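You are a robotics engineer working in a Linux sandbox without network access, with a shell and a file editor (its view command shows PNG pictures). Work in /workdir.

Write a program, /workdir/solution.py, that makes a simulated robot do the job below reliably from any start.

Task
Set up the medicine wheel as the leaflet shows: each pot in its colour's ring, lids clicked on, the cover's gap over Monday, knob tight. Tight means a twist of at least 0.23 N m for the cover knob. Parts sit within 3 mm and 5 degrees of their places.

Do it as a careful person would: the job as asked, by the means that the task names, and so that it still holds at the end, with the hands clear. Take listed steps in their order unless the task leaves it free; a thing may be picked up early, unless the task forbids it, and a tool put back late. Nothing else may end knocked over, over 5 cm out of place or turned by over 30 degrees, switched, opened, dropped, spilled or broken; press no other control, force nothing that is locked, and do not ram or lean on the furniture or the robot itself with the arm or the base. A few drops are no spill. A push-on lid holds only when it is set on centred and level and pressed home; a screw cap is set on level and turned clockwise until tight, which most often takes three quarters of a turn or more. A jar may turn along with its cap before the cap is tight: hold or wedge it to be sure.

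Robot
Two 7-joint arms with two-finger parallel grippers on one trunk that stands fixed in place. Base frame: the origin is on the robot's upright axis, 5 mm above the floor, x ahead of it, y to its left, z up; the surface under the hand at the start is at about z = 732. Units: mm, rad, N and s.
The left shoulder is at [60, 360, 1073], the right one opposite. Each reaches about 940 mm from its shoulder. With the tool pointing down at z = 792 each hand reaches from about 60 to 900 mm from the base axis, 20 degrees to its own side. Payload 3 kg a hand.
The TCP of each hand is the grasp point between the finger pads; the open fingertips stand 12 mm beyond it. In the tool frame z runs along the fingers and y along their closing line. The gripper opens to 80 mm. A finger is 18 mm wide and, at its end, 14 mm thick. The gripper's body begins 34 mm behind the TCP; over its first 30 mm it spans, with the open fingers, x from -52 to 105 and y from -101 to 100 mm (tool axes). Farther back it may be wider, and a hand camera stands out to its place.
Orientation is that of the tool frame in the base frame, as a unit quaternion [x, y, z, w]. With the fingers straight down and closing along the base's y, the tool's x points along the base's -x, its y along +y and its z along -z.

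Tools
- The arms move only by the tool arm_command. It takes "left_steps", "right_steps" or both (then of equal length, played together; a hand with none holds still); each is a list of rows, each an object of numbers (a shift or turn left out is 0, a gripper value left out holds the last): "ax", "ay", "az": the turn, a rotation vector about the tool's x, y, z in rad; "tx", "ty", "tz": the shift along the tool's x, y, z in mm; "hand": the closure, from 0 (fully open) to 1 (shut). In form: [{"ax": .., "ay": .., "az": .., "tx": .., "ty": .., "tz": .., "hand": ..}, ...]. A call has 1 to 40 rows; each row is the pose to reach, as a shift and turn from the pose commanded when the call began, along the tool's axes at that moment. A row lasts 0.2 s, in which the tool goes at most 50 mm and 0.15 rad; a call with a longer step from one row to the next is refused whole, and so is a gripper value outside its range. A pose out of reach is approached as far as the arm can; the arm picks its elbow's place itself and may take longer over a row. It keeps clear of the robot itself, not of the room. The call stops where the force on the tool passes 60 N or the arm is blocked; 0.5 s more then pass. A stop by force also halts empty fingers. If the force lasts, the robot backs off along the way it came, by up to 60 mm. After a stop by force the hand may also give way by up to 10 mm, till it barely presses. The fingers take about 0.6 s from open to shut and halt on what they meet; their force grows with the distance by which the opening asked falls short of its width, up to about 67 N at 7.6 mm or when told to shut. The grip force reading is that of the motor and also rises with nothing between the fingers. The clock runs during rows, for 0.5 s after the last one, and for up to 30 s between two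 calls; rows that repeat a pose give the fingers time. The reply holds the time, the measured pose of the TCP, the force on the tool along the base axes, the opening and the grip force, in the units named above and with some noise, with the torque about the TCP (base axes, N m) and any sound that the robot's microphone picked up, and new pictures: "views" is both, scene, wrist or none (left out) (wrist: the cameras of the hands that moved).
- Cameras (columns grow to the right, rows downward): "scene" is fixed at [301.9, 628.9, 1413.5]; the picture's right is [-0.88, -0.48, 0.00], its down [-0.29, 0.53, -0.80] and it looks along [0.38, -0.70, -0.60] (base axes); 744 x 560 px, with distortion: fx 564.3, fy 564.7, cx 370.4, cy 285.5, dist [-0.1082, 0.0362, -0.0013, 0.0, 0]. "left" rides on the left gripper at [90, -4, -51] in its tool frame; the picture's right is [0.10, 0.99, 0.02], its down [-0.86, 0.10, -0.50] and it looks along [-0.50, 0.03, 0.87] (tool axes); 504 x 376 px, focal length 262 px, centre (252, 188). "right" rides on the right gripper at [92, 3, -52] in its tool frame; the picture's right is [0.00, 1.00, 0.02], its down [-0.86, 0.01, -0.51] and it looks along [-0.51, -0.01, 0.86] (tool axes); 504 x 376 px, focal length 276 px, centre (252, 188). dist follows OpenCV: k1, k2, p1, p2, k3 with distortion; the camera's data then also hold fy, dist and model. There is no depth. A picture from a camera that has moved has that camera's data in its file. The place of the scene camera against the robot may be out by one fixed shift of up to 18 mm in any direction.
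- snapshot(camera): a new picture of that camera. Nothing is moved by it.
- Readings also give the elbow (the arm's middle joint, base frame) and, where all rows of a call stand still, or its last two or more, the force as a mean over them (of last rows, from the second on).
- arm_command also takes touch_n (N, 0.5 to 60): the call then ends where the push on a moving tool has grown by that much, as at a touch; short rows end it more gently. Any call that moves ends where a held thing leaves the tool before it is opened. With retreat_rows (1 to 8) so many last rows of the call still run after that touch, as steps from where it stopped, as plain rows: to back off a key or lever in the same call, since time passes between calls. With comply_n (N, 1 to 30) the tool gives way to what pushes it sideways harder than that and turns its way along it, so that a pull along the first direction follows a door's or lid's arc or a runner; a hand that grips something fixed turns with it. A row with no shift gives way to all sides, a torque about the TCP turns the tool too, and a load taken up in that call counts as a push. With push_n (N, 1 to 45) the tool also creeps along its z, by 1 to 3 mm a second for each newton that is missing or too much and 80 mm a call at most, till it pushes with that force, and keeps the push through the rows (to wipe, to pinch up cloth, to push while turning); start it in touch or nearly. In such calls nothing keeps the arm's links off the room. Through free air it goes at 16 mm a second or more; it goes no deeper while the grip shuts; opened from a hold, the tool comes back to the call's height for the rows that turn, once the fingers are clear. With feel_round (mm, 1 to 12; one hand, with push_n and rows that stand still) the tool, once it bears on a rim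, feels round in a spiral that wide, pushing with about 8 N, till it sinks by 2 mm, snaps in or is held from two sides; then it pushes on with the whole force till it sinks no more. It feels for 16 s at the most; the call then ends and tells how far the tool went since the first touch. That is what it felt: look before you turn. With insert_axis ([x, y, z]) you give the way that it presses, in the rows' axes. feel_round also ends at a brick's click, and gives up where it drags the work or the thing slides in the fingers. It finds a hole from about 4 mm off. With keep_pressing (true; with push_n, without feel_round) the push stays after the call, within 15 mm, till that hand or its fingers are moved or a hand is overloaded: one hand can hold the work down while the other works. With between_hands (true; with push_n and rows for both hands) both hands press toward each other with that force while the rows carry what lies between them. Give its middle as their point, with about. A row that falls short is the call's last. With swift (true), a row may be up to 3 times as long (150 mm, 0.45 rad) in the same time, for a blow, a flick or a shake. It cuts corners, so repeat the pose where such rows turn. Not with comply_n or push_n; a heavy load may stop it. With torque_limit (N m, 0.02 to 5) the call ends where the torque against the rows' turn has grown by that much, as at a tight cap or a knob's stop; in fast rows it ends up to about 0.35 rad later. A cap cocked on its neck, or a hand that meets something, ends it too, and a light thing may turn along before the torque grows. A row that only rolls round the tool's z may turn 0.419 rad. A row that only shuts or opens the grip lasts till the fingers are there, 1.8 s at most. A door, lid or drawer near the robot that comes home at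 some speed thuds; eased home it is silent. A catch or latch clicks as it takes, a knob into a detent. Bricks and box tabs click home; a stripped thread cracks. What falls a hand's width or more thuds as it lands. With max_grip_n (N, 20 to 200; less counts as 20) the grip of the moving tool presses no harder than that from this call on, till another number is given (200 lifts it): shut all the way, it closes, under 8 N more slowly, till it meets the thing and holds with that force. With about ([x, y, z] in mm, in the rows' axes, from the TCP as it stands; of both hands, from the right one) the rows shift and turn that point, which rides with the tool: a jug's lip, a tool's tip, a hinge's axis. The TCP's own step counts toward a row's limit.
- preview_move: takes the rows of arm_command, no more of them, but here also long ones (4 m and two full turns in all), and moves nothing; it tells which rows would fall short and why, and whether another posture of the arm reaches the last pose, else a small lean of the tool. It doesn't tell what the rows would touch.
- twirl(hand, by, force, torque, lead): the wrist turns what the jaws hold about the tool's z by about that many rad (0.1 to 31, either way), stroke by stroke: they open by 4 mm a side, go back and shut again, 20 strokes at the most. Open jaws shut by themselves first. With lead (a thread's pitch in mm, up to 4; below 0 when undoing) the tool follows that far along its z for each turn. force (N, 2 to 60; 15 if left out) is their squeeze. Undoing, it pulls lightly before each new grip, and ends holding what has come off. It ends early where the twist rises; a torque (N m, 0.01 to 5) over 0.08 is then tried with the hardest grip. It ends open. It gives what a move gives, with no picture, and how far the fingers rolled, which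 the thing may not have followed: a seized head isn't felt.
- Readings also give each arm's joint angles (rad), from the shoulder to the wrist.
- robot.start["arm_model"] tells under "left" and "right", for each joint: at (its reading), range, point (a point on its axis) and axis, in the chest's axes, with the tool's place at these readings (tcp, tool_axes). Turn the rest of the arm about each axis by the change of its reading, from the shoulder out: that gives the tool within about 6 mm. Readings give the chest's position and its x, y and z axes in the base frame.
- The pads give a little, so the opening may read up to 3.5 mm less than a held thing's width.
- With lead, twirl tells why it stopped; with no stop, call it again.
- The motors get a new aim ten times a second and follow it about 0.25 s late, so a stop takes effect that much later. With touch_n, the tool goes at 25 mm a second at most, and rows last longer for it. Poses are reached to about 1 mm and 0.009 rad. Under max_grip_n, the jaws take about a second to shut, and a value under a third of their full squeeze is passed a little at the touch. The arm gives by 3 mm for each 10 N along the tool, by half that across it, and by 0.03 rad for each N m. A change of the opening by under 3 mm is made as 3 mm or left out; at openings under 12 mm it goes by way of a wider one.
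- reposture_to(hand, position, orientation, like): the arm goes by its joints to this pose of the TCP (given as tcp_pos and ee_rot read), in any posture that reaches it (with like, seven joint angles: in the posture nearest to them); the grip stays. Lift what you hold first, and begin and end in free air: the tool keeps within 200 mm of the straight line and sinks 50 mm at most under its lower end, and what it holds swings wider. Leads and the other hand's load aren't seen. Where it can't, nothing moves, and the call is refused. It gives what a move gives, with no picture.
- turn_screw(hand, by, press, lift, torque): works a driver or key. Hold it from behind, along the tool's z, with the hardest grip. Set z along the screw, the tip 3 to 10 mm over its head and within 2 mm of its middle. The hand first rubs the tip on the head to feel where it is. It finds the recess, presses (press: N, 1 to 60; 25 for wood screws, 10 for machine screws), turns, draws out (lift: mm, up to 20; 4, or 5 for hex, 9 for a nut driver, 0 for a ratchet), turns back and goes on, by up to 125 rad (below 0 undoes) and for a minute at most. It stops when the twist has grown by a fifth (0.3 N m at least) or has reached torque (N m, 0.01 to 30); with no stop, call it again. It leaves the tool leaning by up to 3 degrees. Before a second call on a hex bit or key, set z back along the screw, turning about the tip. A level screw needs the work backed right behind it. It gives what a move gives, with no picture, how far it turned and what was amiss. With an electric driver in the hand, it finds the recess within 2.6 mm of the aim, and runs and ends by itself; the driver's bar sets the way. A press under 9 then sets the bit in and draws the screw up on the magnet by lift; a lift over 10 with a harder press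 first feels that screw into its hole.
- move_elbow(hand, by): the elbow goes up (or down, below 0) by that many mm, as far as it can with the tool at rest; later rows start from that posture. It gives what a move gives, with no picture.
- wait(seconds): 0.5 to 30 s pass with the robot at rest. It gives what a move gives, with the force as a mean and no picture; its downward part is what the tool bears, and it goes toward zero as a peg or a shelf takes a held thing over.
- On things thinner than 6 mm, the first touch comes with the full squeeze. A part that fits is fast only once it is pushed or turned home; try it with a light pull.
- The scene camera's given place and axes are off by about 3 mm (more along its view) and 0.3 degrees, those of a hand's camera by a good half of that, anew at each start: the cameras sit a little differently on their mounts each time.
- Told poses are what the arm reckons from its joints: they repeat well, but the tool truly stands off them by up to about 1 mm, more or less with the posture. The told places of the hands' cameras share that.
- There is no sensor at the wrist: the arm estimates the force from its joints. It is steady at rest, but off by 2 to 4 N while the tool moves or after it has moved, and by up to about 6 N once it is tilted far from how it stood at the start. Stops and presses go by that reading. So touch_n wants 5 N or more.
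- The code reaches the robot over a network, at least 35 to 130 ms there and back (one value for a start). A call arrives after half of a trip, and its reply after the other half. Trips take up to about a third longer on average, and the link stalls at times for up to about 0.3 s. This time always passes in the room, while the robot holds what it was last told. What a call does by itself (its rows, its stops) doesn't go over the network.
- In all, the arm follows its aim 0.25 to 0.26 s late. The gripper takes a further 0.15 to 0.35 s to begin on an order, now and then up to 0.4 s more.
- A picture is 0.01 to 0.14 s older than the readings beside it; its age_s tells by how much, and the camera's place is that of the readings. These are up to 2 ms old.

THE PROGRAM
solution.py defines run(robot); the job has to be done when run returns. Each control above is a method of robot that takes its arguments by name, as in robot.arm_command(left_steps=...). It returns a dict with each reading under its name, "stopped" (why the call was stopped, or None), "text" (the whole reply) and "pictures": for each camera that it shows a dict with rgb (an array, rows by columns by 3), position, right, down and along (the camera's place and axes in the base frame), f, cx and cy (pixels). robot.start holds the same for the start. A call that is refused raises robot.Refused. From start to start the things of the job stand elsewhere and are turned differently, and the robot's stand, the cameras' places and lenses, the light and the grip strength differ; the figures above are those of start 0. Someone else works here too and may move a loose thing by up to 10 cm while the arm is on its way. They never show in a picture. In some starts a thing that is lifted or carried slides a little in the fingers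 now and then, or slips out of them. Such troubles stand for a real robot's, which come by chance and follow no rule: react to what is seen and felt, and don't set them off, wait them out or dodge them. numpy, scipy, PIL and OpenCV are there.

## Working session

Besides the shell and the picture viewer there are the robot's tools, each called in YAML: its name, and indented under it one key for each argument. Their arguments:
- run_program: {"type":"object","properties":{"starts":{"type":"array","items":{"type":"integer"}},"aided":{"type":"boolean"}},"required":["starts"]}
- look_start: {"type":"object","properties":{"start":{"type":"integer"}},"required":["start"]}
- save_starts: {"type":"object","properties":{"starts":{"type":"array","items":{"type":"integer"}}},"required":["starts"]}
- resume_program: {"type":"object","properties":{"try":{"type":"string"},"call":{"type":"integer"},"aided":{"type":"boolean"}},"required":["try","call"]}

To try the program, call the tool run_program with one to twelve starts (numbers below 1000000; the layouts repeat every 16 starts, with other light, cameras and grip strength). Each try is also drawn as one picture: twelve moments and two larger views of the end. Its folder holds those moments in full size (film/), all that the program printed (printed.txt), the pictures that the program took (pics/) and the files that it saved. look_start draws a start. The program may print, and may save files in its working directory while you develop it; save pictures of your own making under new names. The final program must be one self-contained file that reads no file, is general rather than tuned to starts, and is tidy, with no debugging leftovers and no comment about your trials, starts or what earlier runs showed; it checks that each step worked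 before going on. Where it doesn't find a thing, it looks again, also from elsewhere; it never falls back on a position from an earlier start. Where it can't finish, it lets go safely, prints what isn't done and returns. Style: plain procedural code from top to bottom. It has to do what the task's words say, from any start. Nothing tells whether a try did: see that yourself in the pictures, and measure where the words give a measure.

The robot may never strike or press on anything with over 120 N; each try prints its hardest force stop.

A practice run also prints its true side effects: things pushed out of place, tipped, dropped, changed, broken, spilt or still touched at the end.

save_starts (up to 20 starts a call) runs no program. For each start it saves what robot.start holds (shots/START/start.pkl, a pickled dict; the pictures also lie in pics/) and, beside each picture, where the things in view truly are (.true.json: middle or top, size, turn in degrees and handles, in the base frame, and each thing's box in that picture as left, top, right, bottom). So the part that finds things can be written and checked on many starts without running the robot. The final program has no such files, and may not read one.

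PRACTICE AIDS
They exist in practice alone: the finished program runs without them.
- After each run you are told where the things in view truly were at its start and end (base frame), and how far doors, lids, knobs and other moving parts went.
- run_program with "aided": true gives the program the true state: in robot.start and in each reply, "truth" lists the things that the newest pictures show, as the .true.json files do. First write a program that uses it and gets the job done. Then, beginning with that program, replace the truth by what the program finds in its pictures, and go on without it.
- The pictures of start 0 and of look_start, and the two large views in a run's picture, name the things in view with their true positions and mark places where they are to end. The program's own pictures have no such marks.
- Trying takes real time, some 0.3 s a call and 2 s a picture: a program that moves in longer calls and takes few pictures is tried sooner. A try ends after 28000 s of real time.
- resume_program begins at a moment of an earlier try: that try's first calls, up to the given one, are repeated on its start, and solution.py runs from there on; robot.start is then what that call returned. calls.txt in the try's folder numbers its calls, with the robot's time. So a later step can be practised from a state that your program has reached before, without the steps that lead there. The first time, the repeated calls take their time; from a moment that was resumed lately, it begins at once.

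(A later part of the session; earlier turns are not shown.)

run_program:
  starts: [75,56,54,60,50,51,57,58]
  aided: true

```text
start 75: the program ran to its end; ended at 2194 s after 1281 calls; force stops 0; side effects: none; picture: runs/015_start75/film.png
truly, at the start (base frame, mm): medicine wheel base middle [687.0, 72.0, 764.0], turned -15.0 degrees; red pot middle [760.0, 511.0, 735.0], turned -61.0 degrees; orange pot middle [479.0, 211.0, 735.0], turned 15.0 degrees; yellow pot middle [563.0, 333.0, 735.0], turned 150.0 degrees; green pot middle [848.0, 451.0, 735.0], turned 75.0 degrees; blue pot middle [685.0, 505.0, 735.0], turned -92.0 degrees; purple pot middle [419.0, 432.0, 735.0], turned -96.0 degrees; pink pot middle [861.0, 234.0, 735.0], turned 176.0 degrees; centre sleeve middle [808.0, 324.0, 739.0], turned -94.0 degrees; slotted cover middle [896.0, -198.0, 727.0], turned 82.0 degrees; thick washer middle [528.0, -78.0, 722.0], turned -94.0 degrees; pot lid middle [484.0, -376.0, 724.0], turned -28.0 degrees; pot lid middle [748.0, -419.0, 724.0], turned 147.0 degrees; pot lid middle [511.0, -161.0, 724.0], turned -153.0 degrees; pot lid middle [738.0, -289.0, 724.0], turned 41.0 degrees; pot lid middle [714.0, -207.0, 724.0], turned 109.0 degrees
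truly, at the end (base frame, mm): medicine wheel base middle [691.0, 75.0, 764.0], turned -11.0 degrees; red pot middle [678.0, 6.0, 749.0], turned -60.0 degrees; yellow pot middle [627.0, 102.0, 749.0], turned 26.0 degrees; green pot middle [673.0, 142.0, 749.0], turned 74.0 degrees; blue pot middle [733.0, 131.0, 749.0], turned -91.0 degrees; purple pot middle [760.0, 77.0, 749.0], turned -100.0 degrees; pink pot middle [735.0, 22.0, 749.0], turned -112.0 degrees; centre sleeve middle [691.0, 75.0, 752.0], turned -91.0 degrees; slotted cover middle [692.0, 79.0, 781.0], turned -11.0 degrees; pot lid middle [629.0, 43.0, 764.0], turned -80.0 degrees; pot lid middle [673.0, 142.0, 764.0], turned 151.0 degrees; pot lid middle [760.0, 77.0, 764.0], turned -150.0 degrees; pot lid middle [733.0, 131.0, 764.0], turned 58.0 degrees; pot lid middle [678.0, 6.0, 764.0], turned 111.0 degrees; pot lid middle [735.0, 22.0, 764.0], turned 30.0 degrees; pot lid middle [627.0, 102.0, 764.0], turned 9.0 degrees

start 56: the program ran to its end; ended at 1539 s after 870 calls; force stops 0; side effects: none; picture: runs/015_start56/film.png
truly, at the start (base frame, mm): medicine wheel base middle [602.0, 35.0, 853.0], turned 35.0 degrees; red pot middle [809.0, 234.0, 823.0], turned -60.0 degrees; orange pot middle [543.0, 400.0, 823.0], turned 95.0 degrees; yellow pot middle [411.0, 440.0, 823.0], turned 66.0 degrees; green pot middle [901.0, 453.0, 823.0], turned 1.0 degrees; blue pot middle [698.0, 259.0, 823.0], turned -38.0 degrees; purple pot middle [621.0, 311.0, 823.0], turned -108.0 degrees; pink pot middle [613.0, 393.0, 823.0], turned 153.0 degrees; centre sleeve middle [494.0, 278.0, 826.0], turned -154.0 degrees; slotted cover middle [900.0, -221.0, 814.0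], turned 174.0 degrees; thick washer middle [766.0, -224.0, 808.0], turned 12.0 degrees; pot lid middle [760.0, -122.0, 810.0], turned 113.0 degrees; pot lid middle [671.0, -427.0, 810.0], turned -121.0 degrees; pot lid middle [501.0, -264.0, 810.0], turned -49.0 degrees; pot lid middle [471.0, -350.0, 810.0], turned 135.0 degrees; pot lid middle [803.0, 64.0, 810.0], turned 12.0 degrees
truly, at the end (base frame, mm): medicine wheel base middle [606.0, 38.0, 853.0], turned 32.0 degrees; red pot middle [638.0, -13.0, 837.0], turned -61.0 degrees; orange pot middle [586.0, -19.0, 837.0], turned 96.0 degrees; yellow pot middle [549.0, 18.0, 837.0], turned 68.0 degrees; green pot middle [555.0, 70.0, 837.0], turned 20.0 degrees; blue pot middle [599.0, 98.0, 837.0], turned -41.0 degrees; purple pot middle [648.0, 81.0, 837.0], turned -88.0 degrees; pink pot middle [666.0, 32.0, 837.0], turned -112.0 degrees; centre sleeve middle [606.0, 38.0, 841.0], turned -66.0 degrees; slotted cover middle [604.0, 42.0, 872.0], turned 30.0 degrees; thick washer middle [606.0, 38.0, 886.0], turned 7.0 degrees; pot lid middle [666.0, 32.0, 854.0], turned 136.0 degrees; pot lid middle [599.0, 98.0, 854.0], turned -125.0 degrees; pot lid middle [648.0, 81.0, 854.0], turned -50.0 degrees; pot lid middle [638.0, -13.0, 854.0], turned 134.0 degrees; pot lid middle [586.0, -19.0, 854.0], turned 38.0 degrees
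Stopped: the knob does not get tight. Not done: knob.

start 54: the program ran to its end; ended at 1518 s after 854 calls; force stops 0; side effects: none; picture: runs/015_start54/film.png
truly, at the start (base frame, mm): medicine wheel base middle [656.0, 16.0, 800.0], turned -80.0 degrees; red pot middle [766.0, 322.0, 773.0], turned -17.0 degrees; orange pot middle [715.0, 204.0, 773.0], turned -164.0 degrees; yellow pot middle [632.0, 246.0, 773.0], turned -46.0 degrees; green pot middle [796.0, 260.0, 773.0], turned 38.0 degrees; blue pot middle [692.0, 386.0, 773.0], turned -88.0 degrees; purple pot middle [444.0, 26.0, 773.0], turned 153.0 degrees; pink pot middle [465.0, 78.0, 773.0], turned 49.0 degrees; centre sleeve middle [480.0, 204.0, 776.0], turned 30.0 degrees; slotted cover middle [866.0, -233.0, 765.0], turned -80.0 degrees; thick washer middle [624.0, -141.0, 760.0], turned -89.0 degrees; pot lid middle [613.0, -279.0, 762.0], turned -2.0 degrees; pot lid middle [469.0, -116.0, 762.0], turned 28.0 degrees; pot lid middle [716.0, -149.0, 762.0], turned -96.0 degrees; pot lid middle [460.0, -273.0, 762.0], turned -8.0 degrees; pot lid middle [796.0, -59.0, 762.0], turned 87.0 degrees
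truly, at the end (base frame, mm): medicine wheel base middle [658.0, 16.0, 800.0], turned -80.0 degrees; red pot middle [602.0, 6.0, 786.0], turned -19.0 degrees; orange pot middle [615.0, 54.0, 786.0], turned -156.0 degrees; yellow pot middle [661.0, 72.0, 786.0], turned -65.0 degrees; green pot middle [704.0, 50.0, 786.0], turned 40.0 degrees; purple pot middle [680.0, -36.0, 786.0], turned 152.0 degrees; pink pot middle [631.0, -34.0, 786.0], turned 31.0 degrees; slotted cover middle [662.0, 16.0, 817.0], turned -79.0 degrees; thick washer middle [658.0, 16.0, 828.0], turned -91.0 degrees; pot lid middle [631.0, -34.0, 800.0], turned -4.0 degrees; pot lid middle [602.0, 6.0, 800.0], turned 141.0 degrees; pot lid middle [615.0, 54.0, 800.0], turned 25.0 degrees; pot lid middle [661.0, 72.0, 800.0], turned 135.0 degrees; cover knob middle [683.0, 49.0, 820.0], turned 98.0 degrees
Stopped: the knob is not to be found. Not done: knob.

start 60: the program ran to its end; ended at 1078 s after 530 calls; force stops 0; side effects: week mon on the floor; picture: runs/015_start60/film.png
truly, at the start (base frame, mm): medicine wheel base middle [623.0, 113.0, 727.0], turned -92.0 degrees; red pot middle [636.0, 418.0, 697.0], turned 112.0 degrees; orange pot middle [456.0, 96.0, 697.0], turned 4.0 degrees; yellow pot middle [725.0, 396.0, 697.0], turned -40.0 degrees; green pot middle [518.0, 224.0, 697.0], turned 112.0 degrees; blue pot middle [764.0, 149.0, 697.0], turned 30.0 degrees; purple pot middle [383.0, 285.0, 697.0], turned -90.0 degrees; pink pot middle [788.0, 509.0, 697.0], turned -55.0 degrees; centre sleeve middle [545.0, 337.0, 701.0], turned 46.0 degrees; slotted cover middle [812.0, -177.0, 688.0], turned 88.0 degrees; thick washer middle [824.0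, -60.0, 683.0], turned -127.0 degrees; pot lid middle [679.0, 273.0, 685.0], turned 97.0 degrees; pot lid middle [705.0, -368.0, 685.0], turned 83.0 degrees; pot lid middle [689.0, -177.0, 685.0], turned 134.0 degrees; pot lid middle [638.0, -58.0, 685.0], turned 8.0 degrees; pot lid middle [526.0, -133.0, 685.0], turned -26.0 degrees
truly, at the end (base frame, mm): medicine wheel base middle [623.0, 113.0, 727.0], turned -92.0 degrees; yellow pot middle [640.0, 175.0, 711.0], turned -78.0 degrees; green pot middle [681.0, 139.0, 711.0], turned 118.0 degrees; blue pot middle [764.0, 149.0, 697.0], turned 30.0 degrees; purple pot middle [634.0, 49.0, 711.0], turned -89.0 degrees; centre sleeve middle [545.0, 337.0, 701.0], turned 46.0 degrees; slotted cover middle [812.0, -177.0, 688.0], turned 88.0 degrees; thick washer middle [824.0, -60.0, 683.0], turned -127.0 degrees; pot lid middle [679.0, 273.0, 685.0], turned 97.0 degrees; pot lid middle [705.0, -368.0, 685.0], turned 83.0 degrees; pot lid middle [689.0, -177.0, 685.0], turned 134.0 degrees; pot lid middle [638.0, -58.0, 685.0], turned 8.0 degrees; pot lid middle [526.0, -133.0, 685.0], turned -26.0 degrees; pot lid middle [698.0, -40.0, 685.0], turned 122.0 degrees; pot lid middle [386.0, -149.0, 685.0], turned -150.0 degrees; cover knob middle [574.0, -211.0, 689.0], turned -48.0 degrees
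Stopped: the red pot is not to be found. Not done: pots, lids, sleeve, cover, washer, knob.

start 50: the program ran to its end; ended at 1256 s after 610 calls; force stops 0; side effects: week mon lid on the floor; picture: runs/015_start50/film.png
truly, at the start (base frame, mm): medicine wheel base middle [708.0, -113.0, 857.0], turned -110.0 degrees; red pot middle [856.0, 89.0, 828.0], turned -66.0 degrees; orange pot middle [766.0, 210.0, 828.0], turned -126.0 degrees; yellow pot middle [837.0, 205.0, 828.0], turned -90.0 degrees; green pot middle [484.0, 169.0, 828.0], turned -84.0 degrees; blue pot middle [510.0, 229.0, 828.0], turned -145.0 degrees; purple pot middle [752.0, 114.0, 828.0], turned 71.0 degrees; pink pot middle [654.0, 118.0, 828.0], turned -12.0 degrees; centre sleeve middle [458.0, 106.0, 831.0], turned 42.0 degrees; slotted cover middle [834.0, -382.0, 819.0], turned -3.0 degrees; thick washer middle [659.0, -386.0, 814.0], turned 78.0 degrees; pot lid middle [515.0, -24.0, 816.0], turned 73.0 degrees; pot lid middle [394.0, -253.0, 816.0], turned 82.0 degrees; pot lid middle [551.0, -508.0, 816.0], turned -156.0 degrees; pot lid middle [533.0, -347.0, 816.0], turned -23.0 degrees; pot lid middle [546.0, -265.0, 816.0], turned -175.0 degrees
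truly, at the end (base frame, mm): medicine wheel base middle [708.0, -113.0, 857.0], turned -110.0 degrees; red pot middle [650.0, -92.0, 842.0], turned -133.0 degrees; orange pot middle [689.0, -55.0, 842.0], turned -126.0 degrees; yellow pot middle [741.0, -62.0, 842.0], turned -98.0 degrees; green pot middle [770.0, -107.0, 842.0], turned -147.0 degrees; blue pot middle [751.0, -157.0, 842.0], turned -169.0 degrees; purple pot middle [701.0, -175.0, 842.0], turned 55.0 degrees; pink pot middle [657.0, -146.0, 842.0], turned -11.0 degrees; centre sleeve middle [458.0, 106.0, 831.0], turned 42.0 degrees; slotted cover middle [834.0, -382.0, 819.0], turned -3.0 degrees; thick washer middle [659.0, -386.0, 814.0], turned 78.0 degrees; pot lid middle [657.0, -146.0, 858.0], turned 83.0 degrees; pot lid middle [551.0, -508.0, 816.0], turned -156.0 degrees; pot lid middle [533.0, -347.0, 816.0], turned -23.0 degrees; pot lid middle [546.0, -265.0, 816.0], turned -175.0 degrees; pot lid middle [689.0, -56.0, 859.0], turned -112.0 degrees
Stopped: the lid is not to be found. Not done: lids, sleeve, cover, washer, knob.

start 51: the program ran to its end; ended at 1415 s after 804 calls; force stops 0; side effects: none; picture: runs/015_start51/film.png
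truly, at the start (base frame, mm): medicine wheel base middle [551.0, -21.0, 810.0], turned -163.0 degrees; red pot middle [540.0, 276.0, 781.0], turned -143.0 degrees; orange pot middle [627.0, 147.0, 781.0], turned -32.0 degrees; yellow pot middle [815.0, -151.0, 781.0], turned -41.0 degrees; green pot middle [658.0, 329.0, 781.0], turned 119.0 degrees; blue pot middle [797.0, -38.0, 781.0], turned -102.0 degrees; purple pot middle [717.0, -26.0, 781.0], turned -5.0 degrees; pink pot middle [689.0, 172.0, 781.0], turned 67.0 degrees; centre sleeve middle [735.0, 195.0, 785.0], turned 89.0 degrees; slotted cover middle [776.0, -345.0, 773.0], turned -84.0 degrees; thick washer middle [586.0, -342.0, 768.0], turned -94.0 degrees; pot lid middle [522.0, -237.0, 770.0], turned 171.0 degrees; pot lid middle [845.0, -243.0, 770.0], turned 50.0 degrees; pot lid middle [748.0, -131.0, 770.0], turned 23.0 degrees; pot lid middle [604.0, -265.0, 770.0], turned 158.0 degrees; pot lid middle [809.0, 103.0, 770.0], turned -142.0 degrees
truly, at the end (base frame, mm): medicine wheel base middle [552.0, -21.0, 810.0], turned -163.0 degrees; red pot middle [534.0, 37.0, 795.0], turned -144.0 degrees; orange pot middle [586.0, 30.0, 795.0], turned -33.0 degrees; green pot middle [594.0, -66.0, 795.0], turned 123.0 degrees; blue pot middle [543.0, -82.0, 795.0], turned -102.0 degrees; purple pot middle [500.0, -52.0, 795.0], turned -2.0 degrees; pink pot middle [495.0, 0.0, 795.0], turned 63.0 degrees; centre sleeve middle [552.0, -22.0, 798.0], turned 87.0 degrees; slotted cover middle [553.0, -25.0, 827.0], turned -163.0 degrees; thick washer middle [552.0, -21.0, 840.0], turned -93.0 degrees; pot lid middle [543.0, -82.0, 812.0], turned 170.0 degrees; pot lid middle [586.0, 30.0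, 810.0], turned -121.0 degrees; pot lid middle [534.0, 37.0, 812.0], turned 22.0 degrees; pot lid middle [500.0, -52.0, 810.0], turned 141.0 degrees; pot lid middle [495.0, 0.0, 810.0], turned 110.0 degrees; cover knob middle [552.0, -21.0, 853.0], turned -24.0 degrees

start 57: the program ran to its end; ended at 1610 s after 913 calls; force stops 0; side effects: none; picture: runs/015_start57/film.png
truly, at the start (base frame, mm): medicine wheel base middle [571.0, 0.0, 731.0], turned -1.0 degrees; red pot middle [503.0, 232.0, 707.0], turned -125.0 degrees; orange pot middle [590.0, 390.0, 707.0], turned 117.0 degrees; yellow pot middle [459.0, 270.0, 707.0], turned 162.0 degrees; green pot middle [694.0, 164.0, 707.0], turned 117.0 degrees; blue pot middle [582.0, 149.0, 707.0], turned 158.0 degrees; purple pot middle [727.0, -42.0, 707.0], turned 154.0 degrees; pink pot middle [634.0, 432.0, 707.0], turned 45.0 degrees; centre sleeve middle [578.0, 265.0, 710.0], turned -6.0 degrees; slotted cover middle [794.0, -230.0, 699.0], turned -48.0 degrees; thick washer middle [698.0, 7.0, 695.0], turned 38.0 degrees; pot lid middle [736.0, 375.0, 697.0], turned -6.0 degrees; pot lid middle [407.0, -85.0, 697.0], turned 129.0 degrees; pot lid middle [609.0, -195.0, 697.0], turned -94.0 degrees; pot lid middle [556.0, -139.0, 697.0], turned -21.0 degrees; pot lid middle [536.0, -381.0, 697.0], turned 5.0 degrees
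truly, at the end (base frame, mm): medicine wheel base middle [574.0, 2.0, 731.0], turned 5.0 degrees; red pot middle [579.0, -57.0, 718.0], turned -135.0 degrees; orange pot middle [532.0, -39.0, 718.0], turned 109.0 degrees; yellow pot middle [516.0, 9.0, 718.0], turned -171.0 degrees; green pot middle [544.0, 52.0, 718.0], turned 109.0 degrees; blue pot middle [594.0, 56.0, 718.0], turned 157.0 degrees; pink pot middle [623.0, -31.0, 718.0], turned 53.0 degrees; centre sleeve middle [574.0, 2.0, 721.0], turned 1.0 degrees; slotted cover middle [573.0, 6.0, 747.0], turned 5.0 degrees; pot lid middle [544.0, 52.0, 732.0], turned 1.0 degrees; pot lid middle [516.0, 9.0, 732.0], turned 136.0 degrees; pot lid middle [623.0, -31.0, 732.0], turned -13.0 degrees; pot lid middle [579.0, -57.0, 732.0], turned -76.0 degrees; pot lid middle [532.0, -39.0, 732.0], turned 87.0 degrees; cover knob middle [574.0, 2.0, 769.0], turned -171.0 degrees; talc middle [435.0, 457.0, 804.0], turned -15.0 degrees

start 58: the program ran to its end; ended at 1742 s after 937 calls; force stops 0; side effects: none; picture: runs/015_start58/film.png
truly, at the start (base frame, mm): medicine wheel base middle [618.0, -34.0, 688.0], turned -120.0 degrees; red pot middle [668.0, 224.0, 660.0], turned -31.0 degrees; orange pot middle [548.0, 325.0, 660.0], turned -45.0 degrees; yellow pot middle [449.0, 263.0, 660.0], turned 26.0 degrees; green pot middle [602.0, 156.0, 660.0], turned -65.0 degrees; blue pot middle [725.0, 155.0, 660.0], turned -145.0 degrees; purple pot middle [707.0, 326.0, 660.0], turned -35.0 degrees; pink pot middle [351.0, 55.0, 660.0], turned -123.0 degrees; centre sleeve middle [778.0, 231.0, 663.0], turned 122.0 degrees; slotted cover middle [706.0, -299.0, 652.0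], turned -87.0 degrees; thick washer middle [429.0, -429.0, 647.0], turned 25.0 degrees; pot lid middle [475.0, -260.0, 649.0], turned 159.0 degrees; pot lid middle [562.0, -213.0, 649.0], turned -35.0 degrees; pot lid middle [327.0, -202.0, 649.0], turned -117.0 degrees; pot lid middle [557.0, 252.0, 649.0], turned 76.0 degrees; pot lid middle [743.0, 82.0, 649.0], turned 40.0 degrees
truly, at the end (base frame, mm): medicine wheel base middle [618.0, -33.0, 688.0], turned -117.0 degrees; red pot middle [565.0, -7.0, 673.0], turned -55.0 degrees; orange pot middle [606.0, 25.0, 673.0], turned -8.0 degrees; yellow pot middle [656.0, 13.0, 673.0], turned -38.0 degrees; blue pot middle [655.0, -80.0, 673.0], turned -171.0 degrees; purple pot middle [605.0, -91.0, 673.0], turned -30.0 degrees; pink pot middle [565.0, -58.0, 673.0], turned -118.0 degrees; centre sleeve middle [618.0, -33.0, 677.0], turned 124.0 degrees; slotted cover middle [622.0, -35.0, 706.0], turned -116.0 degrees; thick washer middle [618.0, -33.0, 718.0], turned 172.0 degrees; pot lid middle [656.0, 13.0, 689.0], turned 162.0 degrees; pot lid middle [605.0, -91.0, 689.0], turned -33.0 degrees; pot lid middle [565.0, -7.0, 689.0], turned -116.0 degrees; pot lid middle [565.0, -58.0, 689.0], turned -152.0 degrees; pot lid middle [606.0, 25.0, 689.0], turned 133.0 degrees; cover knob middle [618.0, -33.0, 731.0], turned -61.0 degrees
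```

```bash
cd /workdir; ls dev dev/src; wc -l dev/src/*; cat dev/build.sh; ls runs | tail -20
```

```text
dev:
a1.py
a10.py
a11.py
a2.py
a3.py
a4.py
a5.py
a6.py
a7.py
a8.py
a9.py
build.sh
c1.py
c2.py
data.py
e1.py
e2.py
e3.py
e4.py
e5.py
e6.py
ed.py
ed5.py
ed6.py
f0.py
f1.py
f2.py
f3.py
f4.py
g1.py
k1.py
k2.py
k3.py
lib.py
lib0.py
m1.py
mont.py
new_search.py
p1.py
src
src_011
src_013
t1.py
t2.py
t3.py
t4.py
t5.py
t6.py
t7.py
t8.py
t9.py
vis0.py
vs.py
x1.py
x2.py
z1.py

dev/src:
a_head.py
b_vision.py
c_plan.py
d_motion.py
e_job.py
z_debug.py
   50 dev/src/a_head.py
  526 dev/src/b_vision.py
  208 dev/src/c_plan.py
  150 dev/src/d_motion.py
  553 dev/src/e_job.py
   42 dev/src/z_debug.py
 1529 total
#!/bin/bash
# build.sh      -> debug build;  build.sh final -> without trace lines
cd /workdir/dev/src
if [ "$1" = final ]; then cat [a-y]_*.py | grep -v '^ *trace(' > /workdir/solution.py; else cat [a-z]_*.py > /workdir/solution.py; fi
python3 -m py_compile /workdir/solution.py && wc -l /workdir/solution.py
013_start56
013_start60
013_start64
013_start75
013_start78
013_start79
014_start49
014_start50
014_start51
014_start53
014_start54
014_start60
015_start50
015_start51
015_start54
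015_start56
015_start57
015_start58
015_start60
015_start75
```

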